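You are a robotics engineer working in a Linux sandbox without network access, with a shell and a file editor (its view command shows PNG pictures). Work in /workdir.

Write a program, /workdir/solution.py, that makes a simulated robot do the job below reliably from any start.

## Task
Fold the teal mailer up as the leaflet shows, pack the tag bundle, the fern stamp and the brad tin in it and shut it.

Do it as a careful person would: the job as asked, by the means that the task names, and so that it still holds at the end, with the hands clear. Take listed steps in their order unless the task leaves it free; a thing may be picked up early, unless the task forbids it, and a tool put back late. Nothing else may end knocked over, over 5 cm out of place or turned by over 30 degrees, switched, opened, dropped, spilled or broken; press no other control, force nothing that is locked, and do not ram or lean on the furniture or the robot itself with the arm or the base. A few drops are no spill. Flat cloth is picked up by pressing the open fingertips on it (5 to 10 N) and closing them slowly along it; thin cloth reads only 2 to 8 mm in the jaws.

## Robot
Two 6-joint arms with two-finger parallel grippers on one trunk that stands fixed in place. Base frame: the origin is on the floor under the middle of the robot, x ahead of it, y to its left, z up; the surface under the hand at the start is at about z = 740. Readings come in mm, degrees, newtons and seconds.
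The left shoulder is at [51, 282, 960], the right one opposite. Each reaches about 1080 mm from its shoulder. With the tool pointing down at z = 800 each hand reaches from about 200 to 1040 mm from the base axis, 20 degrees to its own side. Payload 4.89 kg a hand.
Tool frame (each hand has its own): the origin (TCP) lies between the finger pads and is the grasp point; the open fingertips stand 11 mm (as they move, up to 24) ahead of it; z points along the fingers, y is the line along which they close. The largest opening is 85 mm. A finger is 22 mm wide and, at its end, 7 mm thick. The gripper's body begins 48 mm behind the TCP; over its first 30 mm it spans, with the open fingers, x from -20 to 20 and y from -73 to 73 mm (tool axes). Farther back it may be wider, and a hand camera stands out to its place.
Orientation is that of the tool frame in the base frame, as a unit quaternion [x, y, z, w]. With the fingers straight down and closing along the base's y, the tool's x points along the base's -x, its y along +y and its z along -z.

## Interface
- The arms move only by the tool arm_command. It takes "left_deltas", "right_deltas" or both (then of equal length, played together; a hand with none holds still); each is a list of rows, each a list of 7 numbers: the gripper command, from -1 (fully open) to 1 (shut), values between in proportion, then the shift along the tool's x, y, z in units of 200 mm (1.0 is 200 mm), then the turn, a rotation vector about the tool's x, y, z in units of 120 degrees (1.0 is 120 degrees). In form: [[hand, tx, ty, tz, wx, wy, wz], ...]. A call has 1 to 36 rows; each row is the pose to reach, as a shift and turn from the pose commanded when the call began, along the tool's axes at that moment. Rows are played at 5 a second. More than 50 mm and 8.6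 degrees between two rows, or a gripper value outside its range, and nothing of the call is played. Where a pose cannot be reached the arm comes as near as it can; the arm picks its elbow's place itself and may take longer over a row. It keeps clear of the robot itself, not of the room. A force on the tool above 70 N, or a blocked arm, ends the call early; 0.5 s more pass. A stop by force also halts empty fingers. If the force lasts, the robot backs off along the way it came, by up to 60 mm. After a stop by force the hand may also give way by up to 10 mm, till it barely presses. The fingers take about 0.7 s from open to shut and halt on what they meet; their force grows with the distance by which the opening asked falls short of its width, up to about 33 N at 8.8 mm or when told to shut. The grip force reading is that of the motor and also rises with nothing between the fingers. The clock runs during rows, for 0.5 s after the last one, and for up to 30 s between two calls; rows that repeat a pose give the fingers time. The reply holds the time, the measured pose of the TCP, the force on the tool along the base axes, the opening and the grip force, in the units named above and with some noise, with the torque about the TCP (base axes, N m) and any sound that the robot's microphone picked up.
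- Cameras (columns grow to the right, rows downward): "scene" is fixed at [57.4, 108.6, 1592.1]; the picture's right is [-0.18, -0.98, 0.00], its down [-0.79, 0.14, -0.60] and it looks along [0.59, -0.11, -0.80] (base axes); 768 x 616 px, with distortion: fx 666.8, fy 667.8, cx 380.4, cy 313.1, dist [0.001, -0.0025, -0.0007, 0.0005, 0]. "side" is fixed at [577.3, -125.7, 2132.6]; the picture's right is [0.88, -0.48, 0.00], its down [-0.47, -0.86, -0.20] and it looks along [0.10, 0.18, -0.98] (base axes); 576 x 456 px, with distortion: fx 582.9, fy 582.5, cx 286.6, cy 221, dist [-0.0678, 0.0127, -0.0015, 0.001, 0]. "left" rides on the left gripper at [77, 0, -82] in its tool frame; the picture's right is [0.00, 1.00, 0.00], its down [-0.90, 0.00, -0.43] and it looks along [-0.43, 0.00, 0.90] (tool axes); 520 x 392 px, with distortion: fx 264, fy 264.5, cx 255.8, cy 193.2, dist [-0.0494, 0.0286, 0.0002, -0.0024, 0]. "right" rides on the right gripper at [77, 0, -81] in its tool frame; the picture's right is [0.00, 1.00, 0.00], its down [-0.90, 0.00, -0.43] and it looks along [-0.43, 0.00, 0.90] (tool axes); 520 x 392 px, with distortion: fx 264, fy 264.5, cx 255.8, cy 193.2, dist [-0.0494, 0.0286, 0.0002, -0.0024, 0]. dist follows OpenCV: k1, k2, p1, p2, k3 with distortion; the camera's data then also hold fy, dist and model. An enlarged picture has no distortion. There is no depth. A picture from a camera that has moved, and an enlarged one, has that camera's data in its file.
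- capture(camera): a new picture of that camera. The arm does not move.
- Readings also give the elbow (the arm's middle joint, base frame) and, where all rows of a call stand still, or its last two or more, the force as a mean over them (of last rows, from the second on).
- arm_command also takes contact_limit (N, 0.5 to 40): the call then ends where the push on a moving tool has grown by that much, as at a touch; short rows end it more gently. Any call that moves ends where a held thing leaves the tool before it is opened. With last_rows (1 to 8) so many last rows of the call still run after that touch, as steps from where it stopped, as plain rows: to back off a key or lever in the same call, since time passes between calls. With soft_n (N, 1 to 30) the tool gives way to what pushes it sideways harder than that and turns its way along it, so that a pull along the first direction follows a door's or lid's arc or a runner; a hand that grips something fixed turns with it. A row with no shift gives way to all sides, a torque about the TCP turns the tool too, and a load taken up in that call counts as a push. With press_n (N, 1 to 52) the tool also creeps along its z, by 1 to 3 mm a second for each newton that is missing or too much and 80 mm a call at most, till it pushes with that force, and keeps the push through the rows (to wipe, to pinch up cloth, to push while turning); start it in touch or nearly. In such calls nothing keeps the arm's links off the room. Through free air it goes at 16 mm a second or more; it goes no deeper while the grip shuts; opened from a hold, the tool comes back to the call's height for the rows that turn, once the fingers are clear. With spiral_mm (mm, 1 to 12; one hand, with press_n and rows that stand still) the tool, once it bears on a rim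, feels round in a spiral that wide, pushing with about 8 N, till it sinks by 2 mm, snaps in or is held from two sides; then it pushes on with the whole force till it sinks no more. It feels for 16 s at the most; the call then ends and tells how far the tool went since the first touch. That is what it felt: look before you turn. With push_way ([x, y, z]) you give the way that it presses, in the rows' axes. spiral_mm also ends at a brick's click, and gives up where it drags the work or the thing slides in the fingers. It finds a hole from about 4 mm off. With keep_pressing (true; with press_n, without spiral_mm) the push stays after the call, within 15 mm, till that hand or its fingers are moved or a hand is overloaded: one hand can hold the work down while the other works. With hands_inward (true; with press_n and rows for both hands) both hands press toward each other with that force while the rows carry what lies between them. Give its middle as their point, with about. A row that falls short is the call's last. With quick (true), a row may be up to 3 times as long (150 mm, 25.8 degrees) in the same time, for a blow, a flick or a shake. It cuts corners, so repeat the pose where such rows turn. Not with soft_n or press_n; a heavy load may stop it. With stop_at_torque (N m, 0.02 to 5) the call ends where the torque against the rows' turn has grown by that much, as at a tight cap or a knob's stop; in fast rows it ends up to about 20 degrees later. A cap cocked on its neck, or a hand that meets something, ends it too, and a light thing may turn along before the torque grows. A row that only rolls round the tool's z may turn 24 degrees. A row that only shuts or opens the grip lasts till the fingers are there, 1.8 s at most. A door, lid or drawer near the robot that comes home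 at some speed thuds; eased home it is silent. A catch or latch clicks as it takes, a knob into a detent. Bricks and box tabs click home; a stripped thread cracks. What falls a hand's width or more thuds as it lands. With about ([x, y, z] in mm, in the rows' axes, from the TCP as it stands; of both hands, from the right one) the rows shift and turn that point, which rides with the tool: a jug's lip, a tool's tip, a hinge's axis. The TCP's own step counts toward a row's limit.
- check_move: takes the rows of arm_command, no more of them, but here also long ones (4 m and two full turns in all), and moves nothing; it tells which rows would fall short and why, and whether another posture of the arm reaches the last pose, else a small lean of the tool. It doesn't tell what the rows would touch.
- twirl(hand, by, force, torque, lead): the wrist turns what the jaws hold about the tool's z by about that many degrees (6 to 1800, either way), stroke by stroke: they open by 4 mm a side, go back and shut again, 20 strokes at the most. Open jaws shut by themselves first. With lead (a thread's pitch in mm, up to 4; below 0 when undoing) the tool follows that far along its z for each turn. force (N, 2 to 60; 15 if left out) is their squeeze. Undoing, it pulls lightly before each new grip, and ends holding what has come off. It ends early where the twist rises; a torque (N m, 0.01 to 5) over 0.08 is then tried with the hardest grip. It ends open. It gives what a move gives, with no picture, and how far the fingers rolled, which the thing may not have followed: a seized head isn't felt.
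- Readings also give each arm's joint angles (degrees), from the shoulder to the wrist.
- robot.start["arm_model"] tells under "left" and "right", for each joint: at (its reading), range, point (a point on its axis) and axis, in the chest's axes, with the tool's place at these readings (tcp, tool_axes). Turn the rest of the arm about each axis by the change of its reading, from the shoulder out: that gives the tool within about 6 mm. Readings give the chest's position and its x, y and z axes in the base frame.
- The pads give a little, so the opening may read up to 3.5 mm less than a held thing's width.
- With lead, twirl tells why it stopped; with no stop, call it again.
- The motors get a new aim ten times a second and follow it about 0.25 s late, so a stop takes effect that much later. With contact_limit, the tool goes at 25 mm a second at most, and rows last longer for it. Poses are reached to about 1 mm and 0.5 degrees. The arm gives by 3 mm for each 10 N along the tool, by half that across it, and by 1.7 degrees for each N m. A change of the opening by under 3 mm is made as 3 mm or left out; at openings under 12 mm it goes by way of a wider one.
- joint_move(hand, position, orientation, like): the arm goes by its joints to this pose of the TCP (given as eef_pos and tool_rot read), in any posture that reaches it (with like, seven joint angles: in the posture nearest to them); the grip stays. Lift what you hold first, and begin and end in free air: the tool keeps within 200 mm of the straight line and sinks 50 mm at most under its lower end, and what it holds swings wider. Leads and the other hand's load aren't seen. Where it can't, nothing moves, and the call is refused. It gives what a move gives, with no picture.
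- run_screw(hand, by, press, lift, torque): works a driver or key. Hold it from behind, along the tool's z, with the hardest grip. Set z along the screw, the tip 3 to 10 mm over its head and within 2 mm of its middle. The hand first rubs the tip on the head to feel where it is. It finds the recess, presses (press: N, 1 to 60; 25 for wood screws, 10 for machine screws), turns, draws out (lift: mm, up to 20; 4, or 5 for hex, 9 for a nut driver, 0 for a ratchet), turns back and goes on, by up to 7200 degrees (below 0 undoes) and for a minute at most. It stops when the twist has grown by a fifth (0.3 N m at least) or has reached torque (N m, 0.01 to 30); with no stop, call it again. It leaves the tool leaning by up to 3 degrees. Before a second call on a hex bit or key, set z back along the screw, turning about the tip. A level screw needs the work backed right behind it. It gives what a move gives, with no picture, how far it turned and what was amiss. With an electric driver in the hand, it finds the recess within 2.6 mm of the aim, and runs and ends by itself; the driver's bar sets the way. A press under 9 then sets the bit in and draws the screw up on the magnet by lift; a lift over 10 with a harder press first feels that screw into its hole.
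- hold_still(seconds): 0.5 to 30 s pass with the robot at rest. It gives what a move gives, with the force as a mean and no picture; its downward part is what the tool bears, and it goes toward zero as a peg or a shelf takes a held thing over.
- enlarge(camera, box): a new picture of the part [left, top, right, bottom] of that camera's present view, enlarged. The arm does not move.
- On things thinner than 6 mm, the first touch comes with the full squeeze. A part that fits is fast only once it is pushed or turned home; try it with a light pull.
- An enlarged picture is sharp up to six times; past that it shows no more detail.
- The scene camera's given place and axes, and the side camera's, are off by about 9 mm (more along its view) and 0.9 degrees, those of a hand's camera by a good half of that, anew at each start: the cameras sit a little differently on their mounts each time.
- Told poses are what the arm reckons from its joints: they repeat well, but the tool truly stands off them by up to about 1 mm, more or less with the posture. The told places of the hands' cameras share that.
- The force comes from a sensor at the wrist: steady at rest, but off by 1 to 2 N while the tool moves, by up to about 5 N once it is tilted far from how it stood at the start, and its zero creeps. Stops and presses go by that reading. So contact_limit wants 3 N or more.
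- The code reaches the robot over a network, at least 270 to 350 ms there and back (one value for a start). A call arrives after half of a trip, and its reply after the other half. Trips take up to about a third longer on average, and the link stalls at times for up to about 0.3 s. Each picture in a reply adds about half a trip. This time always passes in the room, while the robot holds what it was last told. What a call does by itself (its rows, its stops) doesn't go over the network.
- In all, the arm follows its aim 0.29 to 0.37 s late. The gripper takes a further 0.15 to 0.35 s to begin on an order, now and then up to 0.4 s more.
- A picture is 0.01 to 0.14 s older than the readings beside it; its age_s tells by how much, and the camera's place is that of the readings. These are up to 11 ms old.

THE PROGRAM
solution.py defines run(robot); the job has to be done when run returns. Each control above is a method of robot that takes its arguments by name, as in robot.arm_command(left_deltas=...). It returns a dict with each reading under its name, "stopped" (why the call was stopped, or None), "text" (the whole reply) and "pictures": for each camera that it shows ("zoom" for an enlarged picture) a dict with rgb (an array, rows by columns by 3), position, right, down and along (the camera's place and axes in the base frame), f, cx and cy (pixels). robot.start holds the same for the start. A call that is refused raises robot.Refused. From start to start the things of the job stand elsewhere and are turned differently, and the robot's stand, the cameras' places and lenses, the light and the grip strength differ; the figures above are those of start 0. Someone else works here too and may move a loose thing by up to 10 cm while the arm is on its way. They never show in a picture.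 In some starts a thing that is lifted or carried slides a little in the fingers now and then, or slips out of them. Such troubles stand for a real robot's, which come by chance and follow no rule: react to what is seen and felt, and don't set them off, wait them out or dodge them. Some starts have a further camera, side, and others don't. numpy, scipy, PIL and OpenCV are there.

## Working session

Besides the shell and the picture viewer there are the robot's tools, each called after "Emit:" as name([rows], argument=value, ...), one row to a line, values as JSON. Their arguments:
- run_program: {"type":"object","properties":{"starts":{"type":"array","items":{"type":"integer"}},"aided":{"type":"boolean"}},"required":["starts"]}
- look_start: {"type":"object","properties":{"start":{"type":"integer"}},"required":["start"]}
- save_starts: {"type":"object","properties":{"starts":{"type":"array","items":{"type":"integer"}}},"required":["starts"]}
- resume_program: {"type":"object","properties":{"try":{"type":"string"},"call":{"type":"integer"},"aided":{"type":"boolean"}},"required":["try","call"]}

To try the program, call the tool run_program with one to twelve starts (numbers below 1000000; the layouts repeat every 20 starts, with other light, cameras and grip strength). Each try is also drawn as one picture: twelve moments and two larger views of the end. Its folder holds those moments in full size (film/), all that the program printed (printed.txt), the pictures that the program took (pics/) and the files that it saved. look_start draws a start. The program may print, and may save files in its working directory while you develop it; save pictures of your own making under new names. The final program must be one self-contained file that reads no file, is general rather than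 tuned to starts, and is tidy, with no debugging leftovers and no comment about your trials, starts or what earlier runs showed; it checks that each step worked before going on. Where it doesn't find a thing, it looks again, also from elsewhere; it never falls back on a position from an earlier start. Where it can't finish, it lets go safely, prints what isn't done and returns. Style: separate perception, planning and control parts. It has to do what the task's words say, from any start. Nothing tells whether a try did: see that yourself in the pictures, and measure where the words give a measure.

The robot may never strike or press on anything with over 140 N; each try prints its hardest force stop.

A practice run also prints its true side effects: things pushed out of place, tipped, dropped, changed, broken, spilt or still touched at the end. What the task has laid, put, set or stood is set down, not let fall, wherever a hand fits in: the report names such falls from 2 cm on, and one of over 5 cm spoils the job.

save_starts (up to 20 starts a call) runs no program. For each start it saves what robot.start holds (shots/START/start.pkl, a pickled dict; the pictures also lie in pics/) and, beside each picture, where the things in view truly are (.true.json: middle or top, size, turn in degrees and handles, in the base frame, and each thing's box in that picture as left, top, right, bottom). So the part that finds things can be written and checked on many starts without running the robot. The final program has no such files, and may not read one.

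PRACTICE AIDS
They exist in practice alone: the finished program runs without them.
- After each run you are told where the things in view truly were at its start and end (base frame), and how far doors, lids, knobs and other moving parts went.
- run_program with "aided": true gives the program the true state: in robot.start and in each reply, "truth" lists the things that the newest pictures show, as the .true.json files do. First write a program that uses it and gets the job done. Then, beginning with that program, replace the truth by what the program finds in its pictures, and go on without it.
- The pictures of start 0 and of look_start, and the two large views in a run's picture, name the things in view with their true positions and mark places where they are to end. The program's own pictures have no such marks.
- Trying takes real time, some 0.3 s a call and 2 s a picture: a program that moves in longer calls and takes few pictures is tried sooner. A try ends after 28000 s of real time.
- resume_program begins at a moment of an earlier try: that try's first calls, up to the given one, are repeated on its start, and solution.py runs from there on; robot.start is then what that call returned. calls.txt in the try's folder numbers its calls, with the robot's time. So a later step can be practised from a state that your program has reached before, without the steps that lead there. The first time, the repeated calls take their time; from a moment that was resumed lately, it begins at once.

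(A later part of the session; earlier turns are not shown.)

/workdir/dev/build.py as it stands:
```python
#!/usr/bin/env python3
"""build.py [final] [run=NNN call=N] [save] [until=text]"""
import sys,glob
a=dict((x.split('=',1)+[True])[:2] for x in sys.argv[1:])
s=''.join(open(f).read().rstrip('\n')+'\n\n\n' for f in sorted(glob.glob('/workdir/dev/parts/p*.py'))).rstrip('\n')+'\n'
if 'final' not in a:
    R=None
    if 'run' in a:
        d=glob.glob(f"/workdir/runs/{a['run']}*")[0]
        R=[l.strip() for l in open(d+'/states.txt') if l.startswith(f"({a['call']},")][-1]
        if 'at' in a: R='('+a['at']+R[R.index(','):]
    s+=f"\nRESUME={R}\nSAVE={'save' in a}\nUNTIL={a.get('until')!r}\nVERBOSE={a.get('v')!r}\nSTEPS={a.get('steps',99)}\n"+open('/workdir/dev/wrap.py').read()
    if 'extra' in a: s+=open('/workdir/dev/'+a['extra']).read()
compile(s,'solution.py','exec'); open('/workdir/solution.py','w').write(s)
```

```bash
cd /workdir; for r in runs/084_*; do echo -n "$r: "; awk '/raise the back wall/{f=1} /pack the tag/{f=0} f' $r/log.txt | grep -c STOP; awk '/raise the back wall/{f=1} /pack the tag/{f=0} f' $r/log.txt | grep "back 8\|back 9\|inspect\|heard" | cut -c1-130; done
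```

```text
runs/084_start100: 1
   back 87.9/87.9 #262 t=745 err [0.6 0.8] 0.1 
   #302 heard: click
  inspect ov=0.91 #314 t=848 err [1.2 0.6] -0.1 F=90/88 B=89/89 feL=87/87 beL=89/89 feR=86/89 beR=88/89 oR=90/90 tR=90/90 iR=90/90
  inspect ov=0.88 #333 t=914 err [0.6 1.4] 0.0 F=90/90 B=89/89 feL=87/87 beL=89/89 feR=86/89 beR=88/89 oR=90/90 tR=90/90 iR=90/90
   #387 heard: click
  inspect ov=0.88 #399 t=1045 err [-0.1  1.1] 0.0 F=90/90 B=89/89 feL=87/89 beL=89/89 oL=90/90 tL=90/90 iL=90/89 feR=86/89 beR=88/
runs/084_start101: 2
   back 88.5/89.0 #251 t=682 err [ 1.3 -0.1] 0.8 
   #301 heard: click
  inspect ov=0.91 #313 t=808 err [0.5 1. ] -0.1 F=89/89 B=89/89 feL=87/86 beL=89/89 feR=88/89 beR=91/89 oR=90/90 tR=90/91 iR=90/88
  inspect ov=0.90 #331 t=866 err [-0.1  0.9] -0.0 F=89/90 B=89/89 feL=87/86 beL=89/89 feR=88/90 beR=91/89 oR=90/90 tR=90/91 iR=90/
   #385 heard: click
  inspect ov=0.90 #397 t=992 err [-0.4  0.6] -0.1 F=89/90 B=89/89 feL=87/89 beL=89/89 oL=90/90 tL=90/91 iL=90/88 feR=88/89 beR=91/
runs/084_start102: 2
   back 86.8/86.5 #248 t=650 err [-0.3  3. ] -1.0 
   #288 heard: click
  inspect ov=0.92 #300 t=751 err [-0.1  0.3] 0.1 F=89/89 B=88/88 feL=87/86 beL=87/88 feR=87/89 beR=89/89 oR=90/90 tR=90/86 iR=90/9
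   #404 heard: click
  inspect ov=0.89 #416 t=975 err [-0.1 -0.1] 0.4 F=89/89 B=88/89 feL=87/89 beL=87/89 oL=90/90 tL=90/90 iL=90/89 feR=87/89 beR=89/8
runs/084_start103: 2
   back 87.5/87.4 #270 t=740 err [0.9 0.2] 0.2 
   #311 heard: click
  inspect ov=0.91 #323 t=842 err [ 0.8 -0.3] -0.1 F=89/88 B=87/88 feL=87/86 beL=89/89 feR=89/89 beR=90/89 oR=90/90 tR=90/88 iR=90/
   #376 heard: click
  inspect ov=0.87 #388 t=967 err [ 0.6 -0.4] -0.1 F=89/89 B=87/89 feL=87/89 beL=89/89 oL=90/90 tL=90/87 iL=90/92 feR=89/89 beR=90/
runs/084_start104: 1
   back 86.7/87.1 #302 t=877 err [-0.6 -1.3] 0.6 
   #342 heard: click
  inspect ov=0.89 #355 t=985 err [-0.4  0.2] 0.0 F=88/88 B=87/87 feL=87/88 beL=90/90 feR=87/89 beR=90/89 oR=90/90 tR=90/94 iR=90/8
  inspect ov=0.88 #372 t=1039 err [0.2 0. ] -0.1 F=88/90 B=87/87 feL=87/88 beL=90/90 feR=87/90 beR=90/89 oR=90/90 tR=90/94 iR=90/8
   #425 heard: click
  inspect ov=0.78 #438 t=1175 err [-0.5 -0.2] -0.2 F=88/90 B=87/89 feL=87/89 beL=90/89 oL=90/90 tL=90/89 iL=90/91 feR=87/89 beR=90
runs/084_start105: 1
   back 89.6/90.3 #286 t=836 err [-1.4  0.4] 0.5 
   #336 heard: click
  inspect ov=0.91 #348 t=957 err [-0.6  1.9] 0.3 F=90/89 B=90/90 feL=88/87 beL=89/89 feR=88/89 beR=89/90 oR=90/90 tR=90/87 iR=90/9
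  inspect ov=0.90 #365 t=1012 err [-0.6  1.4] 0.2 F=90/90 B=90/90 feL=88/87 beL=89/89 feR=88/90 beR=89/90 oR=90/90 tR=90/87 iR=90/
   #426 heard: click
  inspect ov=0.91 #438 t=1152 err [-1.4  1.8] 0.2 F=90/90 B=90/89 feL=88/90 beL=89/89 oL=90/90 tL=90/87 iL=90/92 feR=88/90 beR=89/
runs/084_start106: 1
   back 87.6/87.7 #240 t=668 err [0.8 0.4] 0.1 
   #281 heard: click
  inspect ov=0.88 #292 t=774 err [ 1.  -0.3] -0.0 F=89/89 B=88/88 feL=87/87 beL=89/89 feR=87/89 beR=88/89 oR=90/90 tR=90/88 iR=90/
  inspect ov=0.87 #310 t=835 err [0.4 0. ] 0.0 F=89/90 B=88/88 feL=87/87 beL=89/89 feR=87/89 beR=88/89 oR=90/90 tR=90/87 iR=90/92
   #363 heard: click
  inspect ov=0.83 #375 t=965 err [ 0.3 -0. ] -0.0 F=89/90 B=88/89 feL=87/89 beL=89/89 oL=90/90 tL=90/88 iL=90/92 feR=87/90 beR=88/
runs/084_start107: 1
   back 90.0/90.2 #283 t=828 err [0.  0.8] -0.3 
   #323 heard: click
  inspect ov=0.88 #336 t=939 err [-0.3  0.3] -0.2 F=89/89 B=90/90 feL=87/86 beL=91/90 feR=88/89 beR=89/90 oR=90/90 tR=90/95 iR=90/
  inspect ov=0.88 #353 t=996 err [-0.5  1.6] 0.4 F=89/90 B=90/90 feL=87/86 beL=91/90 feR=88/90 beR=89/90 oR=90/90 tR=90/95 iR=90/8
   #407 heard: click
  inspect ov=0.90 #420 t=1136 err [-0.8  2.2] 0.1 F=89/90 B=90/89 feL=87/89 beL=91/89 oL=90/90 tL=90/86 iL=90/93 feR=88/90 beR=89/
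runs/084_start108: 1
   back 89.3/89.4 #257 t=685 err [0.3 0.4] 0.2 
   #305 heard: click
  inspect ov=0.89 #318 t=811 err [ 0.9 -0.4] -0.3 F=89/90 B=89/89 feL=87/86 beL=92/90 feR=88/89 beR=91/89 oR=90/90 tR=90/89 iR=90/
  inspect ov=0.88 #335 t=861 err [ 0.4 -0.5] 0.0 F=89/90 B=89/89 feL=87/86 beL=92/90 feR=88/90 beR=91/89 oR=90/90 tR=90/89 iR=90/9
   #388 heard: click
  inspect ov=0.89 #400 t=986 err [0.1 0.5] 0.0 F=89/90 B=89/89 feL=87/89 beL=92/89 oL=90/90 tL=90/88 iL=90/91 feR=88/89 beR=91/89 
runs/084_start109: 1
   back 86.3/86.4 #256 t=695 err [ 1.3 -0.3] 0.2 
   #296 heard: click
  inspect ov=0.91 #308 t=800 err [1.9 0.5] 0.3 F=88/89 B=87/87 feL=87/88 beL=93/91 feR=88/89 beR=89/89 oR=90/90 tR=90/87 iR=90/92
  inspect ov=0.91 #326 t=859 err [2.2 0.1] 0.3 F=88/90 B=87/87 feL=87/88 beL=93/91 feR=88/90 beR=89/89 oR=90/90 tR=90/87 iR=90/92
   #379 heard: click
  inspect ov=0.85 #391 t=985 err [1.6 0.2] 0.3 F=88/90 B=87/89 feL=87/90 beL=93/90 oL=90/90 tL=90/95 iL=90/85 feR=88/89 beR=89/89 
runs/084_start118: 15
   back 88.9/89.2 #253 t=699 err [ 0.7 -0.6] 0.6 
  inspect ov=0.79 #523 t=1316 err [-2.7  7.2] -1.1 F=89/73 B=1/43 feL=86/86 beL=89/89 oL=0/6 feR=88/87 beR=89/89 oR=52/55 tR=48/-7
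  inspect ov=0.87 #544 t=1395 err [  0.9 -12.6] 0.1 F=89/73 B=1/44 feL=86/86 beL=89/89 oL=0/6 feR=88/87 beR=89/89 oR=52/54 tR=48/-
  inspect ov=0.77 #564 t=1465 err [ -0.5 -13.6] -0.4 F=89/77 B=1/44 feL=86/86 beL=89/89 oL=0/6 feR=88/87 beR=89/89 oR=52/54 tR=48/
  inspect ov=0.76 #576 t=1500 err [ 1.3 22.5] 0.1 F=89/77 B=0/44 feL=86/86 beL=89/89 oL=0/6 feR=88/87 beR=89/89 oR=42/54 tR=7/-74 
runs/084_start119: 2
   back 87.6/87.9 #261 t=746 err [-1.1 -0.6] 0.5 
   #302 heard: click
  inspect ov=0.91 #314 t=851 err [ 0.8 -0.7] 0.2 F=88/88 B=88/88 feL=87/88 beL=90/89 feR=87/89 beR=92/89 oR=90/90 tR=90/87 iR=90/9
  inspect ov=0.91 #331 t=904 err [ 0.1 -0.2] 0.2 F=88/90 B=88/88 feL=87/88 beL=90/89 feR=87/89 beR=92/89 oR=90/90 tR=90/87 iR=90/9
   #384 heard: click
  inspect ov=0.89 #396 t=1031 err [-0.5 -0.2] -0.2 F=88/90 B=88/89 feL=87/89 beL=90/89 oL=90/90 tL=90/88 iL=90/92 feR=87/90 beR=92
```

```bash
cd /workdir; cat dev/x6.py; cat dev/f.sh; for r in runs/07[6-9]* runs/08[0-3]*; do echo $r; grep -a foot $r/log.txt | sed 's/ M\[[^]]*\]//; s/oF.*box/box/; s/^ *//' | head -8 | cut -c1-170; done
```

```text
def run(robot):
    job=begin(robot,'wall'); usetruth(job); arms=job.arms; hand='right'; side=SideGrip.on(job.mailer,1)
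    arms.aim['left']=arms.aim['left'].opened(0)
    arms.move(hand, side.over(*side.RIGHTING[0]), side.over(*side.READY), pause=1)
    job.note(mailer=job.mailer.folded(side_wall(1,RAISED)))
    job.measure(SideWall(side.side).outcomes()); job.report('m')
    job.roll_in(hand,replace(side,mailer=job.mailer))
#!/bin/bash
cd /workdir; R=${1:-$(ls -d runs/* | tail -1)}; sed 's/ M\[[^]]*\]//; s/oF.*box/box/; s/ [oti][LR]=[-0-9.]*//g; s/stopped in row.*//; s/^ *//' $R/log.txt | cut -c1-170
runs/076_start58
.293 r [74.5 -9.7 29.6] o38.9 F[-1.2 -0.6  2.1] box[0. 0.]0.0 F=89.8 B=89.6 feL=87.1 beL=91.0 feR=89.4 wR=-1.3 oR=89.3 tR=98.3 iR=47.3 footR=(44.6,14.2|89.3,98.3,47.3)
.294 r [77.2 -9.9 13.6] o33.3 F[-0.5 -0.5  1.9] box[0. 0.]0.0 iR=61.0 footR=(58.3,6.9|89.1,98.2,61.0)
.295 r [89.  -9.7 25.1] o34.7 F[-7.7  1.  -1.9] box[3.  0.5]0.6 oL=1.6 tR=86.7 iR=79.1 footR=(65.4,6.0|89.0,86.7,79.1)
.296 r [83.6 -9.7 26.1] o19.3 F[-3.4 -0.2  1.2] box[3.  0.5]0.6 tR=81.5 iR=86.6 footR=(68.0,5.9|89.1,81.5,86.6)
.297 r [ 85.6 -10.   26.1] o14.3 F[ 2.6 -0.6  1.8] box[2.7 0.2]0.6 tR=72.3 iR=101.5 footR=(74.6,5.8|89.5,72.3,101.5)
.298 r [75.1 -9.9 29.9] o38.9 F[0.5 0.  1.2] box[2.6 0.1]0.6 oL=0.6 oR=87.7 tR=73.3 iR=72.8 footR=(45.8,18.0|87.7,73.3,72.8)
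.299 r [77.6 -9.3 13.7] o33.3 F[ 0.1 -0.7  0.9] box[2.1 0.3]0.6 tR=82.1 iR=76.7 footR=(57.9,9.3|88.6,82.1,76.7)
.300 r [81.4 -9.9 16.9] o33.3 F[-0.3 -0.3  0.7] box[2.1 0.3]0.6 oR=88.7 tR=81.0 iR=80.4 footR=(60.7,8.3|88.7,81.0,80.4)
runs/077_start58
.309 r [ 83.  -10.5  75.4] o0.0 F[ 0.8 -0.4  1.2] box[0. 0.]0.0 B=89.5 feL=87.0 beL=90.4 feR=89.5 wR=-1.2 oR=89.9 tR=69.4 iR=109.3 footR=(80.3,5.7|89.9,69.4,109.3)
.310 r [ 82.7 -10.6  71.9] o0.0 F[ 1.2 -2.2  7.7] box[0.2 0.2]0.0  footR=(80.3,5.6|89.9,69.5,109.2)
.311 r [ 82.6 -10.7  71.7] o0.0 F[ 0.1 -3.4 14.1] box[0.2 0.2]0.0  footR=(80.1,5.6|89.9,69.5,109.1)
.312 r [ 82.6 -10.6  71.6] o0.0 F[-0.2 -5.7 21. ] box[0.2 0.2]0.0  footR=(80.1,5.6|89.9,69.6,109.0)
.313 r [ 82.6 -10.4  71.5] o0.0 F[-0.6 -6.8 26.4] box[0.2 0.2]0.0  footR=(80.1,5.6|89.8,69.7,108.9)
.314 r [ 82.6 -10.2  71.4] o0.0 F[-0.4 -8.8 32.5] box[0.2 0.2]0.0  footR=(80.1,5.6|89.8,69.8,108.8)
.315 r [ 82.8 -10.4  84.9] o0.0 F[ 0.5 -0.3  0.5] box[0.2 0.2]0.0  footR=(80.0,5.7|89.9,69.4,109.1)
.316 r [ 83.  -10.6  71.6] o0.0 F[ 0.9 -5.3 13.6] box[0.2 0.2]0.0  footR=(80.1,5.6|89.9,69.6,109.0)
runs/078_start58
.309 r [ 84.8 -10.8  85.2] o30.0 F[ 0.2 -0.4  0.8] box[0. 0.]0.0 B=89.5 feL=87.0 beL=90.4 feR=89.5 wR=-1.2 oR=89.9 tR=69.4 iR=109.3 footR=(80.3,5.7|89.9,69.4,109.3)
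.311 r [ 84.6 -10.8  27.2] o16.8 F[ 0.6 -0.6  0.7] box[0.2 0.2]0.0  footR=(80.2,5.7|89.9,69.4,109.2)
.312 r [ 85.2 -10.6  26.7] o9.2 F[3.8 0.2 0.6] box[0.2 0.2]0.0 tR=70.5 footR=(81.8,5.5|90.1,70.5,109.6)
.313 r [ 85.2 -10.6  26.3] o9.2 F[ 2.6 -0.   3.7] box[0.  0.1]0.0  footR=(81.8,5.5|90.1,70.6,109.5)
.315 r [ 85.1 -10.6  26.3] o9.2 F[ 2.4 -2.8 12.9] box[0.  0.1]0.0  footR=(81.8,5.5|90.1,70.7,109.4)
.316 r [ 85.1 -10.6  26.2] o9.2 F[ 2.1 -4.2 16.4] box[0.  0.1]0.0  footR=(81.8,5.4|90.1,70.9,109.2)
.317 r [ 85.2 -10.3  26.1] o9.2 F[ 1.9 -5.4 19.6] box[-0.1  0.2]0.0 tR=71.9 iR=108.2 footR=(81.7,5.3|90.1,71.9,108.2)
.318 r [ 84.9 -10.5  20.1] o30.5 F[ 0.5 -0.4  0.7] box[-0.1  0.2]0.0 tR=75.7 iR=103.5 footR=(80.6,5.0|89.7,75.7,103.5)
runs/079_start58
.330 r [ 74.5 -11.   30.1] o38.4 F[ 0.1 -0.6  1.2] box[ 0.2 -1.1]-0.4 tR=68.8 iR=78.8 footR=(47.4,17.7|87.5,68.8,78.8)
.331 r [ 77.1 -10.5  14.3] o33.6 F[-0.7 -0.6  1.3] box[ 0.2 -1.1]-0.4 oR=88.5 tR=73.7 iR=86.1 footR=(59.2,9.9|88.5,73.7,86.1)
.332 r [ 91.5 -10.9  26.3] o34.4 F[-4.3 -0.  -1.1] box[ 0.1 -1. ]-0.4 oL=1.1 tR=74.7 iR=97.1 footR=(72.3,5.9|89.3,74.7,97.1)
.333 r [ 84.3 -10.5  27. ] o18.5 F[-2.8  0.1  0.6] box[ 0.2 -1.1]-0.4  footR=(72.4,5.9|89.3,74.4,97.5)
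.334 r [ 85.2 -10.5  27.2] o9.2 F[3.1 0.1 2. ] box[ 0.2 -1.1]-0.4 oR=90.2 tR=69.7 iR=110.4 footR=(81.8,5.6|90.2,69.7,110.4)
.335 r [ 85.2 -10.5  27.1] o9.2 F[ 1.5 -5.  16.8] box[ 0.2 -1.1]-0.4 oL=0.2 footR=(81.8,5.5|90.1,70.1,110.0)
.336 r [ 85.5 -10.9  19.9] o30.5 F[ 0.6 -0.6  0.7] box[ 0.2 -1.1]-0.4 tR=75.4 iR=103.8 footR=(80.6,5.0|89.8,75.4,103.8)
.337 r [ 85.4 -10.6  85.4] o30.5 F[ 0.7 -0.6  0.6] box[ 0.2 -1.1]-0.4  footR=(80.6,4.9|89.7,75.8,103.4)
runs/080_start58
.362 r [ 79.5 -10.2  28.4] o72.5 F[ 4.6 -0.4  4.6] box[-1.7 -0.7]-0.1 feR=98.9 tR=68.7 iR=78.7 footR=(46.4,15.6|90.6,68.7,78.7)
.363 r [ 79.  -10.   22.9] o73.6 F[10.  -1.9  5.8] box[-1.7 -0.7]-0.1 tR=71.2 footR=(48.9,13.8|90.6,71.2,78.8)
.364 r [ 91.6 -10.   26.9] o35.3 F[-0.1 -0.5  1. ] box[-1.4 -0.4]-0.1 feR=89.5 tR=69.7 iR=106.5 footR=(77.4,5.8|89.7,69.7,106.5)
.366 r [85.  -9.8 26.8] o16.8 F[ 0.7 -0.3  1. ] box[-1.2 -0.6]-0.1  footR=(77.5,5.8|89.7,69.7,106.6)
.367 r [ 84.1 -10.4  27. ] o9.2 F[ 1.7 -0.3  0.8] box[-1.2 -0.6]-0.1 iR=110.2 footR=(81.8,5.6|90.0,69.9,110.2)
.368 r [ 84.2 -10.1  26.9] o9.2 F[ 1.4 -7.6 17.1] box[-1.2 -0.6]-0.1  footR=(81.7,5.5|90.0,70.3,109.7)
.369 r [84.9 -9.9 19.9] o30.5 F[ 0.5 -0.4  1. ] box[-1.2 -0.6]-0.1 tR=75.5 iR=103.7 footR=(80.6,5.0|89.8,75.5,103.7)
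.370 r [84.7 -9.6 85.2] o30.5 F[ 0.1 -0.3  1. ] box[-1.2 -0.6]-0.1  footR=(80.6,4.9|89.7,75.9,103.3)
runs/081_start58
.362 r [ 73.6 -10.7  30.2] o38.9 F[-0.4 -0.5  1. ] box[-0.6 -0.6]-0.2 tR=68.5 iR=78.6 footR=(47.0,18.1|87.4,68.5,78.6)
.363 r [ 76.1 -11.   14.1] o32.8 F[-0.1 -0.1  1.9] box[-0.6 -0.6]-0.2 oR=88.6 tR=73.9 iR=86.1 footR=(59.4,9.8|88.6,73.9,86.1)
.364 r [ 90.6 -10.6  26.1] o33.6 F[-3.8 -0.1 -0.4] box[-0.6 -0.6]-0.2 iR=97.0 footR=(72.2,5.9|89.3,74.7,97.0)
.365 r [ 83.  -10.   27.3] o17.1 F[-1.9  0.5  0.6] box[-0.4 -0.9]-0.2  footR=(72.3,5.9|89.3,74.5,97.3)
.366 r [ 85.1 -10.4  27.5] o9.2 F[ 3.3 -0.   2.1] box[-0.4 -0.9]-0.2 oR=90.0 tR=69.3 iR=110.7 footR=(81.7,5.6|90.0,69.3,110.7)
.367 r [ 85.  -10.5  27.4] o9.2 F[ 2.2 -4.8 18.1] box[-0.4 -0.9]-0.2  footR=(81.7,5.6|90.0,69.9,110.1)
.368 r [ 84.8 -10.6  20.1] o30.5 F[-0.  -0.3  0.8] box[-0.4 -0.9]-0.2 tR=75.3 iR=103.8 footR=(80.5,5.0|89.8,75.3,103.8)
.369 r [ 84.5 -10.5  85.5] o30.5 F[0.2 0.2 0.4] box[-0.4 -0.9]-0.2  footR=(80.6,5.0|89.7,75.7,103.5)
runs/082_start53
runs/083_start53
```

```bash
cd /workdir; sed -n 1,260p dev/parts/p1*.py
```

```text
"""Fold a roll-end mailer from its flat blank, pack three things in it and shut it.

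Parts: geometry (the mailer, the robot, the room), perception, planning, control, and the job.
Lengths are in mm, angles in degrees, forces in N.

The mailer's frame has its origin under the middle of the base panel, u to the right, v toward the
lid and z up.  A `side` is -1 for the mailer's left and +1 for its right.
"""
import itertools
import re
from collections import Counter
from contextlib import suppress
from dataclasses import dataclass, field, replace
from functools import cached_property

import cv2
import numpy as np
from scipy import ndimage
from scipy.optimize import least_squares
from scipy.sparse.csgraph import dijkstra
from scipy.spatial.distance import cdist
from scipy.spatial.transform import Rotation

# ======================================================================================
# Geometry
# ======================================================================================

TABLE_Z = 740.0
HANDS = ("left", "right")
SIDES = (-1, 1)
U, V, UP = np.eye(3)


class Trouble(Exception):
    """A step did not go as planned."""


def other(hand):
    return "left" if hand == "right" else "right"


def unit(vector):
    return np.asarray(vector, float) / np.linalg.norm(vector)


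def sin(degrees):
    return np.sin(np.radians(degrees))


def cos(degrees):
    return np.cos(np.radians(degrees))


def wrap(degrees):
    return (degrees + 180.0) % 360.0 - 180.0


def heading(degrees):
    return np.array([cos(degrees), sin(degrees), 0.0])


def turn(axis, degrees):
    """Rotation matrix about a unit axis."""
    x, y, z = axis
    cross = np.array([[0.0, -z, y], [z, 0.0, -x], [-y, x, 0.0]])
    return np.eye(3) + sin(degrees) * cross + (1 - cos(degrees)) * cross @ cross


def leaning(toward, degrees):
    """The upright direction, tipped toward a level direction."""
    return UP * cos(degrees) + np.asarray(toward, float) * sin(degrees)


def outside_by(points, outline):
    """How far 2-D points lie outside a convex outline (below 0 inside)."""
    outline = np.asarray(outline, float)
    along = np.roll(outline, -1, axis=0) - outline
    offset = points[..., None, :] - outline
    share = np.clip((offset * along).sum(-1) / (along * along).sum(-1), 0, 1)
    distance = np.linalg.norm(offset - share[..., None] * along, axis=-1).min(-1)
    hand = offset[..., 0] * along[:, 1] - offset[..., 1] * along[:, 0]
    return np.where((hand > 0).all(-1) | (hand < 0).all(-1), -distance, distance)


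def rectangle(left, near, right, far):
    return [(left, near), (right, near), (right, far), (left, far)]


class Frame:
    """Axes (as columns) and an origin, both in the base frame."""

    def __init__(self, axes, origin):
        self.axes, self.origin = axes, origin

    def point(self, local):
        return self.origin + np.asarray(local, float) @ self.axes.T

    def vector(self, local):
        return np.asarray(local, float) @ self.axes.T

    def local(self, point):
        return (np.asarray(point, float) - self.origin) @ self.axes


@dataclass(frozen=True)
class Place(Frame):
    """A frame that lies on the table."""
    x: float
    y: float
    yaw: float

    @cached_property
    def axes(self):
        return turn(UP, self.yaw)

    @cached_property
    def origin(self):
        return np.array([self.x, self.y, TABLE_Z])

    def at(self, place):
        return replace(self, x=place.x, y=place.y, yaw=place.yaw)

    def place(self, x, y, yaw):
        """The place that has these coordinates in this frame."""
        return Place(*self.point((x, y, 0))[:2], wrap(self.yaw + yaw))

    def distance(self, place):
        """How far apart two places are, a degree counting as two millimetres."""
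        return np.hypot(self.x - place.x, self.y - place.y) + 2 * abs(wrap(self.yaw - place.yaw))


# ---- the mailer ----------------------------------------------------------------------

CARD = 3.0
HALF_DEPTH = 51.5
WALL = 67.0
LID = 99.8
EAR_HINGE = 85.0
EAR = 47.0
SIDE_HINGE = 88.2
WALL_TOP = 6.9
INNER_WALL = 65.3
LID_HINGE = np.array([0.0, HALF_DEPTH, WALL + CARD / 2])


@dataclass(frozen=True)
class Panel:
    """A stiff part of the blank: the panel it hangs on, its hinge and its outline, all as laid flat."""
    parent: object
    hinge: tuple
    outward: tuple
    outline: list


def blank_panels():
    def mirrored(outline, su, sv=1):
        return [(su * u, sv * v) for u, v in outline]

    tuck = [(71.5, 218.3), (71.5, 256), (65, 271.5), (49.5, 278)]
    ear = [(85, 55.2), (131.5, 55.2), (131.5, 101), (108, 115.5), (85, 116)]
    wing = [(77, 122), (85, 122), (112, 138), (134, 164), (134, 191), (77, 211)]
    inner = [(162.1, -48.9), (227.4, -46), (227.4, 46), (162.1, 48.9)]
    panels = {
        "base": Panel(None, (0, 0), (0, 1), rectangle(-88.2, -51.5, 88.2, 51.5)),
        "front": Panel("base", (0, -51.5), (0, -1), rectangle(-85, -118.4, 85, -51.5)),
        "back": Panel("base", (0, 51.5), (0, 1), rectangle(-85, 51.5, 85, 118.5)),
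        "lid": Panel("back", (0, 118.5), (0, 1), rectangle(-77, 118.5, 77, 218.3)),
        "tuck": Panel("lid", (0, 218.3), (0, 1), tuck + mirrored(tuck[::-1], -1)),
    }
    for s in SIDES:
        out = (s, 0)
        panels["front ear", s] = Panel("front", (s * 85, 0), out, mirrored(ear, s, -1))
        panels["back ear", s] = Panel("back", (s * 85, 0), out, mirrored(ear, s))
        panels["wing", s] = Panel("lid", (s * 77, 0), out, mirrored(wing, s))
        panels["outer", s] = Panel("base", (s * 88.2, 0), out, mirrored(rectangle(88.2, -52.9, 155.2, 52.9), s))
        panels["top", s] = Panel(("outer", s), (s * 155.2, 0), out, mirrored(rectangle(155.2, -50, 162.1, 50), s))
        panels["inner", s] = Panel(("top", s), (s * 162.1, 0), out, mirrored(inner, s))
    return panels


PANELS = blank_panels()
OUTLINES = {name: np.column_stack([p.outline, np.zeros(len(p.outline))]) for name, p in PANELS.items()}


@dataclass(frozen=True)
class Mailer(Place):
    """Where the mailer lies and how far its hinges are folded (0 where not named)."""
    angles: dict = field(default_factory=dict)

    def angle(self, name):
        return self.angles.get(name, 0.0)

    def folded(self, angles):
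        return replace(self, angles={**self.angles, **angles})

    @cached_property
    def panels(self):
        """For each panel the frame in which its mid-plane has the coordinates of the flat blank."""
        frames = {None: Frame(self.axes, self.origin + UP * CARD / 2)}
        for name, panel in PANELS.items():
            frames[name] = parent = frames[panel.parent]
            if self.angle(name):
                fold = turn((panel.outward[1], -panel.outward[0], 0.0), self.angle(name))
                hinge = np.array([*panel.hinge, 0.0])
                frames[name] = Frame(parent.axes @ fold, parent.point(hinge - fold @ hinge))
        del frames[None]
        return frames

    def rolled(self, side):
        """Whether a side wall has been rolled over the ears, be it locked or sprung open again."""
        return self.angle(("top", side)) + self.angle(("inner", side)) > 60

    def loose_hinges(self):
        """The hinges that are bent and not held by a finished side wall."""
        held = [(part, side) for side in SIDES if self.angle(("outer", side)) > 80
                for part in ("outer", "top", "inner", "front ear", "back ear")]
        return [name for name, angle in self.angles.items() if abs(angle) > 3 and name not in held]

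    def corners(self):
        return np.vstack([frame.point(OUTLINES[name]) for name, frame in self.panels.items()])

    def clearance(self, balls):
        """How far each ball is from the panels that stand up from the table."""
        gap = np.full(balls.shape[:-1], np.inf)
        for name, frame in self.panels.items():
            if frame.point(OUTLINES[name])[:, 2].max() > TABLE_Z + 10:
                local = frame.local(balls[..., :3])
                nearest = np.clip(local, OUTLINES[name].min(0), OUTLINES[name].max(0))
                gap = np.minimum(gap, np.linalg.norm(local - nearest, axis=-1) - CARD / 2 - balls[..., 3])
        return gap


# ---- the things to pack, and the room ------------------------------------------------

@dataclass(frozen=True, eq=False)
class Face:
    """One way for a thing to lie: its size then, and the coloured patches of its top, the middle one first.

    `mark` is where along the thing its most striking patch lies.
    """
    size: tuple
    patches: list
    round: bool = False
    mark: float = 0.0


@dataclass(frozen=True)
class Lying(Place):
    """Where a thing lies, and with which face up."""
    face: Face

    def corners(self, grown=0.0):
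        unit_block = list(itertools.product((-0.5, 0.5), (-0.5, 0.5), (0, 1)))
        return self.point((np.array(self.face.size) + grown) * unit_block)


@dataclass(frozen=True)
class Berth:
    """A place in the tray, and how far the hand has to lean to the front there to clear the lid."""
    spot: tuple
```

```bash
cd /workdir; for r in $(grep -l "footR\|footL" runs/0[5-8]*/log.txt); do echo $r; sed 's/ M\[[^]]*\]//; s/oF.*box/box/; s/^ *//' $r | grep -a -B7 -m1 "foot" | cut -c1-150; done 2>/dev/null | tail -130
```

```text
runs/076_start58/log.txt
.293 r [74.5 -9.7 29.6] o38.9 F[-1.2 -0.6  2.1] box[0. 0.]0.0 F=89.8 B=89.6 feL=87.1 beL=91.0 feR=89.4 wR=-1.3 oR=89.3 tR=98.3 iR=47.3 footR=(44.6,14.
runs/077_start58/log.txt
hard press
.309 r [ 83.  -10.5  75.4] o0.0 F[ 0.8 -0.4  1.2] box[0. 0.]0.0 B=89.5 feL=87.0 beL=90.4 feR=89.5 wR=-1.2 oR=89.9 tR=69.4 iR=109.3 footR=(80.3,5.7|89.
runs/078_start58/log.txt
.309 r [ 84.8 -10.8  85.2] o30.0 F[ 0.2 -0.4  0.8] box[0. 0.]0.0 B=89.5 feL=87.0 beL=90.4 feR=89.5 wR=-1.2 oR=89.9 tR=69.4 iR=109.3 footR=(80.3,5.7|89
runs/079_start58/log.txt
.323 r [140.8 -10.4  92.6] o70.3 F[0.5 0.4 2.5] box[ 0.2 -1.1]-0.4 
.324 r [122.4 -10.6  66.7] o70.3 F[ 0.5 -0.3  2.8] box[ 0.2 -1.1]-0.4 
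.325 r [ 96.4 -10.6  72. ] o70.8 F[ 2.6 -1.6  4.5] box[ 0.1 -1. ]-0.4 oR=55.0
.326 r [ 85.3 -10.2  72.1] o70.3 F[ 1.5 -0.6  2.3] box[-0.1 -0.8]-0.4 oR=63.4 tR=54.0 iR=61.9
.327 r [73.  -9.9 67.3] o70.3 F[1.4 0.3 1.1] box[-0.1 -0.8]-0.4 oR=73.3
.328 r [ 70.5 -10.4  54.5] o50.7 F[ 1.2 -0.2  1.5] box[ 0.1 -1. ]-0.4 feR=89.1 oR=84.8 tR=55.9 iR=63.2
.329 r [ 70.5 -11.   44.3] o45.1 F[ 1.5 -0.1  1.3] box[ 0.1 -1. ]-0.4 oR=87.1 tR=61.5 iR=68.9
.330 r [ 74.5 -11.   30.1] o38.4 F[ 0.1 -0.6  1.2] box[ 0.2 -1.1]-0.4 tR=68.8 iR=78.8 footR=(47.4,17.7|87.5,68.8,78.8)
runs/080_start58/log.txt
.356 r [ 96.3 -10.4  72.2] o70.8 F[ 3.  -1.3  5. ] box[-1.  -0.9]-0.1 oR=53.7
.357 r [ 85.6 -10.3  74.1] o72.0 F[ 3.3 -2.7  6.4] box[-1.  -0.9]-0.1 oR=65.6
.358 r [ 72.8 -10.3  69.5] o72.5 F[ 2.2 -1.6  5.2] box[-1.  -0.9]-0.1 oR=78.1
.359 r [ 73.2 -10.1  60.6] o56.3 F[ 8.3 -3.6 11.8] box[-1.  -0.9]-0.1 feR=91.9 oR=90.4
.360 r [77.6 -9.6 53.8] o58.5 F[17.3 -3.  14.3] box[-1.1 -0.7]-0.1 feR=109.3 tR=62.5 iR=63.7
.361 r [78.6 -9.9 39.6] o69.7 F[11.3 -3.3  7.5] box[-1.4 -0.7]-0.1 feR=104.1 tR=65.1 iR=73.8
#362 STOP stopped in row 4 (right hand): the held thing left the tool; the commanded pose is now the measured one
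.362 r [ 79.5 -10.2  28.4] o72.5 F[ 4.6 -0.4  4.6] box[-1.7 -0.7]-0.1 feR=98.9 tR=68.7 iR=78.7 footR=(46.4,15.6|90.6,68.7,78.7)
runs/081_start58/log.txt
.355 r [114.  -10.4  60.4] o85.1 F[ 0.7 -0.5  2.5] box[-0.6 -0.6]-0.2 
.356 r [ 87.6 -10.5  63.6] o85.1 F[ 0.8 -0.2  2. ] box[-0.6 -0.6]-0.2 
.357 r [ 71.8 -10.5  66.8] o85.1 F[ 1.4 -0.3  2.2] box[-0.6 -0.6]-0.2 oR=65.8
.358 r [ 60.3 -10.1  65.3] o75.6 F[ 1.2 -0.2  1.6] box[-0.6 -0.6]-0.2 feR=88.8 oR=81.7
.359 r [ 69.1 -10.3  57.8] o50.7 F[ 1.2 -0.   1.3] box[-0.6 -0.6]-0.2 oR=84.1
.360 r [ 70.2 -10.4  54.3] o50.7 F[ 1.3 -0.9  1.1] box[-0.6 -0.6]-0.2 tR=56.5 iR=63.7
.361 r [ 70.1 -10.8  44.1] o44.8 F[ 1.2 -0.2  1.7] box[-0.6 -0.6]-0.2 oR=86.9 tR=61.8 iR=68.8
.362 r [ 73.6 -10.7  30.2] o38.9 F[-0.4 -0.5  1. ] box[-0.6 -0.6]-0.2 tR=68.5 iR=78.6 footR=(47.0,18.1|87.4,68.5,78.6)
runs/085_start118/log.txt
.277 r [118.4  -9.5  69.2] o50.4 F[-1.2  0.2  0.1] box[-2.5  0.1]-0.6 feR=88.8 oR=82.6 iR=20.6
.278 r [108.5  -9.8  69.7] o50.4 F[-0.8 -0.2 -0.2] box[-2.5  0.1]-0.9 oR=90.0
.279 r [100.1  -9.4  72.3] o51.6 F[-0.2  0.2  1.8] box[-2.5  0.1]-0.9 feR=90.1 beR=90.1 tR=18.3 iR=26.1
.280 r [ 91.9 -10.1  73.6] o52.4 F[1.7 1.2 1.4] box[-2.5  0.1]-0.9 tR=22.0 iR=32.9
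.281 r [79.7 -9.4 72.2] o52.8 F[2.  0.7 2.2] box[-2.5  0.1]-0.9 tR=33.6 iR=39.3
.282 r [70.6 -9.3 56.5] o54.8 F[-0.2  0.5  3.3] box[-2.5  0.1]-0.9 tR=51.6 iR=40.5
.283 r [70.  -9.3 46.3] o51.1 F[-0.8  1.6  3.9] box[-2.6 -0.1]-1.0 oR=87.8 tR=74.8 iR=39.4
.284 r [72.  -9.5 33.2] o44.4 F[-6.1  0.7  5. ] box[-2.6 -0.1]-1.0 oR=89.2 tR=98.5 iR=62.0 footR=(59.6,6.3|89.2,98.5,62.0)
```

```bash
cd /workdir; grep "^raise\|^roll" runs/084_start*/log.txt | cut -c1-120; grep -n "grasp_force" -r runs/084_start118/*.txt | head -3; ls runs/084_start118; python3 dev/build.py run=084_start100 call=333 v=wall steps=1
```

```text
runs/084_start100/log.txt:raise the back wall and roll a side wall in [left slack 28] #213 real=610
runs/084_start100/log.txt:roll the left side wall in [left slack 21] #333 real=835
runs/084_start101/log.txt:raise the back wall and roll a side wall in [left slack 17] #203 real=615
runs/084_start101/log.txt:roll the left side wall in [left slack 22] #331 real=869
runs/084_start102/log.txt:raise the back wall and roll a side wall in [left slack 28] #200 real=629
runs/084_start102/log.txt:roll the left side wall in [left slack 22] #300 real=809
runs/084_start103/log.txt:raise the back wall and roll a side wall in [left slack 20] #222 real=644
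runs/084_start103/log.txt:roll the left side wall in [left slack 22] #323 real=826
runs/084_start104/log.txt:raise the back wall and roll a side wall in [left slack 26] #254 real=759
runs/084_start104/log.txt:roll the left side wall in [left slack 22] #372 real=983
runs/084_start105/log.txt:raise the back wall and roll a side wall in [left slack 19] #237 real=748
runs/084_start105/log.txt:roll the left side wall in [left slack 22] #365 real=980
runs/084_start106/log.txt:raise the back wall and roll a side wall in [left slack 28] #192 real=611
runs/084_start106/log.txt:roll the left side wall in [left slack 22] #310 real=842
runs/084_start107/log.txt:raise the back wall and roll a side wall in [left slack 24] #235 real=757
runs/084_start107/log.txt:roll the left side wall in [left slack 22] #353 real=988
runs/084_start108/log.txt:raise the back wall and roll a side wall in [left slack 28] #209 real=631
runs/084_start108/log.txt:roll the left side wall in [left slack 22] #335 real=864
runs/084_start109/log.txt:raise the back wall and roll a side wall in [left slack 25] #208 real=638
runs/084_start109/log.txt:roll the left side wall in [left slack 22] #326 real=860
runs/084_start118/log.txt:raise the back wall and roll a side wall in [left slack 21] #206 real=685
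runs/084_start118/log.txt:raise the back wall and roll a side wall in [left slack 21] #564 real=1433
runs/084_start119/log.txt:raise the back wall and roll a side wall in [left slack 28] #213 real=685
runs/084_start119/log.txt:roll the left side wall in [left slack 22] #331 real=895
calls.txt
film
film.png
log.txt
pics
printed.txt
solution.py
states.txt
```

Emit:
resume_program(try="084_start100", call=333, aided=true)

```text
start 100: the program ran to its end; ended at 1057 s after 74 calls; force stops 0; side effects: none; picture: runs/086_start100/film.png
truly, at the start (base frame, mm): teal mailer middle [528.0, 232.0, 741.0], turned -49.0 degrees; tag bundle middle [777.0, -167.0, 748.0], turned -110.0 degrees; teal mailer inside top [531.0, 234.0, 743.0], turned -49.0 degrees; fern stamp middle [681.0, -19.0, 748.0], turned -99.0 degrees; brad tin middle [754.0, -53.0, 748.0], turned -142.0 degrees; teal mailer left back ear middle [521.0, 368.0, 741.0], turned to 0.0 degrees (shut 90.0, open 0.0); teal mailer left outer wall middle [448.0, 324.0, 741.0], turned to -0.0 degrees (shut 90.0, open 0.0); teal mailer left wall top middle [424.0, 352.0, 741.0], turned to -0.0 degrees (shut 90.0, open 0.0); teal mailer back wall middle [592.0, 287.0, 741.0], turned to -0.0 degrees (shut 90.0, open 0.0); teal mailer left lid wing middle [589.0, 418.0, 741.0], turned to 0.0 degrees (shut 90.0, open 0.0); teal mailer left inner wall middle [401.0, 380.0, 741.0], turned to -0.0 degrees (shut 90.0, open 0.0); teal mailer lid middle [656.0, 342.0, 741.0], turned to -0.0 degrees (shut 90.0, open 0.0); teal mailer left front ear middle [394.0, 259.0, 741.0], turned to -0.0 degrees (shut 90.0, open 0.0); teal mailer front wall middle [464.0, 177.0, 741.0], turned to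 0.0 degrees (shut 90.0, open 0.0); teal mailer right back ear middle [661.0, 205.0, 741.0], turned to 0.0 degrees (shut 90.0, open 0.0); teal mailer tuck flap middle [716.0, 393.0, 741.0], turned to -0.0 degrees (shut 90.0, open 0.0)
truly, at the end (base frame, mm): teal mailer middle [494.0, 177.0, 741.0], turned -86.0 degrees; tag bundle middle [777.0, -167.0, 748.0], turned -110.0 degrees; teal mailer inside top [498.0, 177.0, 743.0], turned -86.0 degrees; fern stamp middle [681.0, -19.0, 748.0], turned -99.0 degrees; brad tin middle [754.0, -53.0, 748.0], turned -142.0 degrees; teal mailer tuck flap middle [549.0, 181.0, 938.0], turned to -0.0 degrees (shut 90.0, open 0.0); teal mailer right lid wing middle [554.0, 79.0, 858.0], turned to -1.2 degrees (shut 90.0, open 0.0); teal mailer left lid wing middle [540.0, 282.0, 858.0], turned to 0.1 degrees (shut 90.0, open 0.0); teal mailer lid middle [547.0, 180.0, 858.0], turned to -0.1 degrees (shut 90.0, open 0.0); teal mailer right wall top middle [499.0, 92.0, 809.0], turned to 88.9 degrees (shut 90.0, open 0.0); teal mailer left wall top middle [488.0, 262.0, 809.0], turned to 89.3 degrees (shut 90.0, open 0.0); teal mailer right inner wall middle [499.0, 96.0, 776.0], turned to 90.5 degrees (shut 90.0, open 0.0); teal mailer right outer wall middle [499.0, 89.0, 775.0], turned to 89.6 degrees (shut 90.0, open 0.0); teal mailer left outer wall middle [488.0, 265.0, 775.0], turned to 89.6 degrees (shut 90.0, open 0.0); teal mailer left inner wall middle [488.0, 258.0, 776.0], turned to 90.1 degrees (shut 90.0, open 0.0); teal mailer left back ear middle [517.0, 264.0, 774.0], turned to 89.4 degrees (shut 90.0, open 0.0)
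truly, parts that move: teal mailer left back ear turns from 90 (shut) to 0 (open) degrees: 0 at the start, 0 to 169.1 on the way, 89.4 at the end; teal mailer left outer wall turns from 90 (shut) to 0 (open) degrees: -0 at the start, -0.1 to 90.4 on the way, 89.6 at the end; teal mailer left wall top turns from 90 (shut) to 0 (open) degrees: -0 at the start, -0.1 to 98.8 on the way, 89.3 at the end; teal mailer back wall turns from 90 (shut) to 0 (open) degrees: -0 at the start, -0 to 89.1 on the way, 89.1 at the end; teal mailer left lid wing turns from 90 (shut) to 0 (open) degrees: 0 at the start, 0 to 0.1 on the way, 0.1 at the end; teal mailer left inner wall turns from 90 (shut) to 0 (open) degrees: -0 at the start, -0 to 109.2 on the way, 90.1 at the end; teal mailer lid turns from 90 (shut) to 0 (open) degrees: -0 at the start, -0.2 to -0 on the way, -0.1 at the end; teal mailer left front ear turns from 90 (shut) to 0 (open) degrees: -0 at the start, -39.1 to 146.3 on the way, 89.4 at the end
ENDED Lost('until')
```

```bash
cd /workdir; sed 's/ M\[[^]]*\]//; s/oF.*box/box/; s/stopped in row.*//; s/^ *//' runs/086_start100/log.txt | cut -c1-170 | tail -42
```

```text
.358 l [-226.1   -5.2   12.9] o29.7 F[ 0.9 -0.7  0.1] box[-0.4 -1.3]-0.2 
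.359 l [-61.   -5.4 126.7] o30.0 F[-1.  -0.3  1.3] box[-0.4 -1.3]-0.2 tL=12.6 iL=14.7
.360 l [-188.4   -5.    65.6] o29.7 F[ 0.6 -0.4  1.3] box[-0.2 -1.3]-0.2 oL=34.4 tL=5.1 iL=7.1
.361 l [-256.9  -10.3   98.1] o49.6 F[ 0.6 -0.2  0.6] box[-0.2 -1.3]-0.2 tL=3.6 iL=5.6
.366 l [-225.3   -5.6   12.9] o29.7 F[-0.3 -0.5  0.9] box[ 0.7 -1. ]-0.1 oL=4.8 tL=2.6 iL=4.6 footR=(81.9,3.2|89.8,89.9,90.6)
.367 l [-60.1  -5.2 126.6] o30.0 F[-1.1  0.2  1.2] box[ 0.7 -1. ]-0.1 tL=9.8 iL=11.5 footR=(81.9,3.2|89.9,89.9,90.6)
.368 l [-188.4   -5.1   65.9] o29.7 F[ 0.5 -0.6  0.7] box[ 0.7 -1. ]-0.1 oL=34.2 tL=4.9 iL=6.9 footR=(81.9,3.2|89.8,89.9,90.6)
.369 l [-256.7   -9.8   97.6] o49.6 F[ 0.6 -0.4  0.4] box[ 0.7 -1. ]-0.1 tL=3.6 iL=5.5
.374 l [-239.1   -9.9   53.7] o49.6 F[ 0.6 -0.4  1.5] box[ 0.6 -1.2]-0.1 
.375 l [-208.6  -10.1   70.5] o49.6 F[-0.4 -0.9  0.2] box[ 0.6 -1.2]-0.1 oL=42.5
.376 l [-189.3   -9.9   87.1] o49.6 F[-0.1 -0.4  0.1] box[ 0.6 -1.2]-0.1 tL=5.2 iL=6.8 footR=(81.9,3.2|89.9,89.9,90.6)
.377 l [-168.6  -10.2   95.8] o49.6 F[-0.6  0.1  0.2] box[ 0.6 -1.2]-0.1 tL=6.4 iL=8.0 footR=(81.9,3.2|89.8,89.9,90.6)
.378 l [-138.2  -10.2   84. ] o49.6 F[-0.6 -0.7  1. ] box[ 0.6 -1.2]-0.1 oL=73.6
.379 l [-117.7  -10.3   69.2] o49.6 F[-1.4 -0.4  0.8] box[ 0.6 -1.2]-0.1 feL=89.2 oL=86.5
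.380 l [-108.8   -9.8   69.8] o50.1 F[-2.5 -0.6  0.8] box[ 1.2 -1.2]-0.1 beL=90.1 oL=90.4 tL=11.9 iL=10.5 footR=(81.8,3.2|90.0,89.8,90.6)
.381 l [-100.1   -9.7   72.6] o50.7 F[-2.6 -1.1  2.7] box[ 1.2 -1.2]-0.3 tL=19.8 iL=17.7
.382 l [-91.3  -9.8  74.8] o51.2 F[-3.2 -0.6  1.7] box[ 1.2 -1.2]-0.1 tL=31.6
.383 l [-79.3 -10.2  72. ] o51.5 F[-1.2 -0.6  3.4] box[ 0.6 -1.2]-0.1 tL=55.1 footR=(81.9,3.2|89.9,89.8,90.7)
.384 l [-69.8  -9.8  55.7] o51.2 F[-0.4 -1.1  4.1] box[ 0.6 -1.2]-0.1 tL=91.4 iL=16.2 footR=(81.8,3.2|89.8,89.8,90.6)
.385 l [-69.8  -9.8  45.9] o45.9 F[ 0.7 -0.5  3. ] box[ 0.6 -1.2]-0.1 tL=98.8 iL=23.9
.386 l [-73.5 -10.1  31.3] o38.4 F[ 1.1 -0.7  2.6] box[ 0.6 -1.2]-0.1 iL=44.9 footL=(42.7,15.1|89.7,98.7,44.9) footR=(81.8,3.3|89.7,89.8,90.6)
.387 l [-76.2  -9.9  15.9] o33.6 F[ 0.3 -0.8  2.1] box[ 0.6 -1.2]-0.1 oL=89.5 iL=59.1 footL=(56.5,7.4|89.5,98.5,59.1) footR=(81.9,3.2|89.7,89.9,90.6)
.388 l [-89.7 -10.9  27.2] o34.4 F[ 9.2 -0.8 -1.8] box[-2.7 -1.4]0.3 tL=84.7 iL=82.0 footL=(66.4,6.0|89.0,84.7,82.0) footR=(81.9,3.2|90.0,90.2,90.3)
.389 l [-83.7 -10.9  27.4] o17.9 F[ 4.5 -1.  -1.4] box[-1.7 -1.4]0.3 tL=76.9 iL=93.6 footL=(70.8,5.9|89.2,76.9,93.6) footR=(81.9,3.2|90.1,90.1,90.4)
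.390 l [-84.1  -9.8  26.6] o9.2 F[-2.  -1.   0.9] box[ 0.6 -1.2]-0.1 tL=71.0 iL=109.2 footL=(81.9,5.5|89.9,71.0,109.2) footR=(81.9,3.2|90.3,90.0,90.5)
.391 l [-84.  -10.1  23. ] o9.2 F[-1.8 -0.6  6.2] box[ 1.4 -1.2]-0.1  footL=(81.8,5.4|90.0,71.5,108.6) footR=(81.9,3.2|90.0,89.8,90.7)
.392 l [-85.1 -10.7  21. ] o30.0 F[-0.2 -1.1  0.9] box[ 0.6 -1.2]-0.1 tL=77.4 iL=101.9 footL=(80.7,4.7|89.7,77.4,101.9) footR=(81.8,3.2|89.8,89.8,90.6)
.393 l [-85.  -10.6  86. ] o30.0 F[ 0.2 -0.8  1.1] box[ 0.6 -1.2]-0.1  footL=(80.7,4.7|89.7,77.9,101.4)
.394 l [-83.1  -9.9  76.5] o0.0 F[ 0.3 -1.   1.7] box[ 0.6 -1.2]-0.1 iL=101.0 footL=(80.6,4.7|89.7,78.2,101.0)
#395 heard: click
.395 l [-82.5 -10.3  70.8] o0.0 F[-0.6 -1.6  3.7] box[ 0.6 -1.2]-0.1 tL=81.5 iL=97.8 footL=(80.6,4.3|89.6,81.5,97.8)
.396 l [-82.8 -10.   69.9] o0.0 F[-0.2 -3.5 13.2] box[ 0.6 -1.2]-0.1 tL=89.2 iL=90.1 footL=(80.5,3.4|89.6,89.2,90.1) footR=(81.8,3.3|89.7,89.8,90.6)
.397 l [-82.6  -9.9  85.5] o0.0 F[ 0.1 -0.9  1. ] box[ 0.6 -1.2]-0.1  footL=(80.6,3.3|89.6,89.3,90.1) footR=(81.8,3.2|89.8,89.8,90.6)
.398 l [-83.1 -10.  176. ] o0.0 F[ 0.2 -0.6  0. ] box[ 0.6 -1.2]-0.1 
.399 r [ 86.1 -19.6  22.8] o28.0 F[ 0.1 -0.3 -0.2] box[ 0.6 -1.2]-0.1  footR=(80.6,3.4|89.6,88.9,90.5)
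.400 r [ 86.4 -19.7 112.8] o28.0 F[ 0.1 -0.1 -1.2] box[ 0.6 -1.2]-0.1 
.401 l [-167.3  -22.4  347.6] o85.1 F[ 0.8 -0.2  0.5] box[ 0.6 -1.2]-0.1 
.402 r [ 94.5 -16.5 299.2] o85.1 F[ 0.9 -0.7 -2. ] box[ 0.6 -1.2]-0.1 
.403 r [100.1 -21.6 347.5] o85.1 F[-0.4 -1.3 -1.4] box[ 0.6 -1.2]-0.1 
inspect ov=0.88 #407 t=1055 err [-0.  1.] 0.1 F=90/90 B=89/89 feL=87/89 beL=89/89 oL=90/90 tL=90/89 iL=90/90 feR=86/89 beR=88/89 oR=90/90 tR=90/89 iR=90/90
ENDED Lost('until')
```

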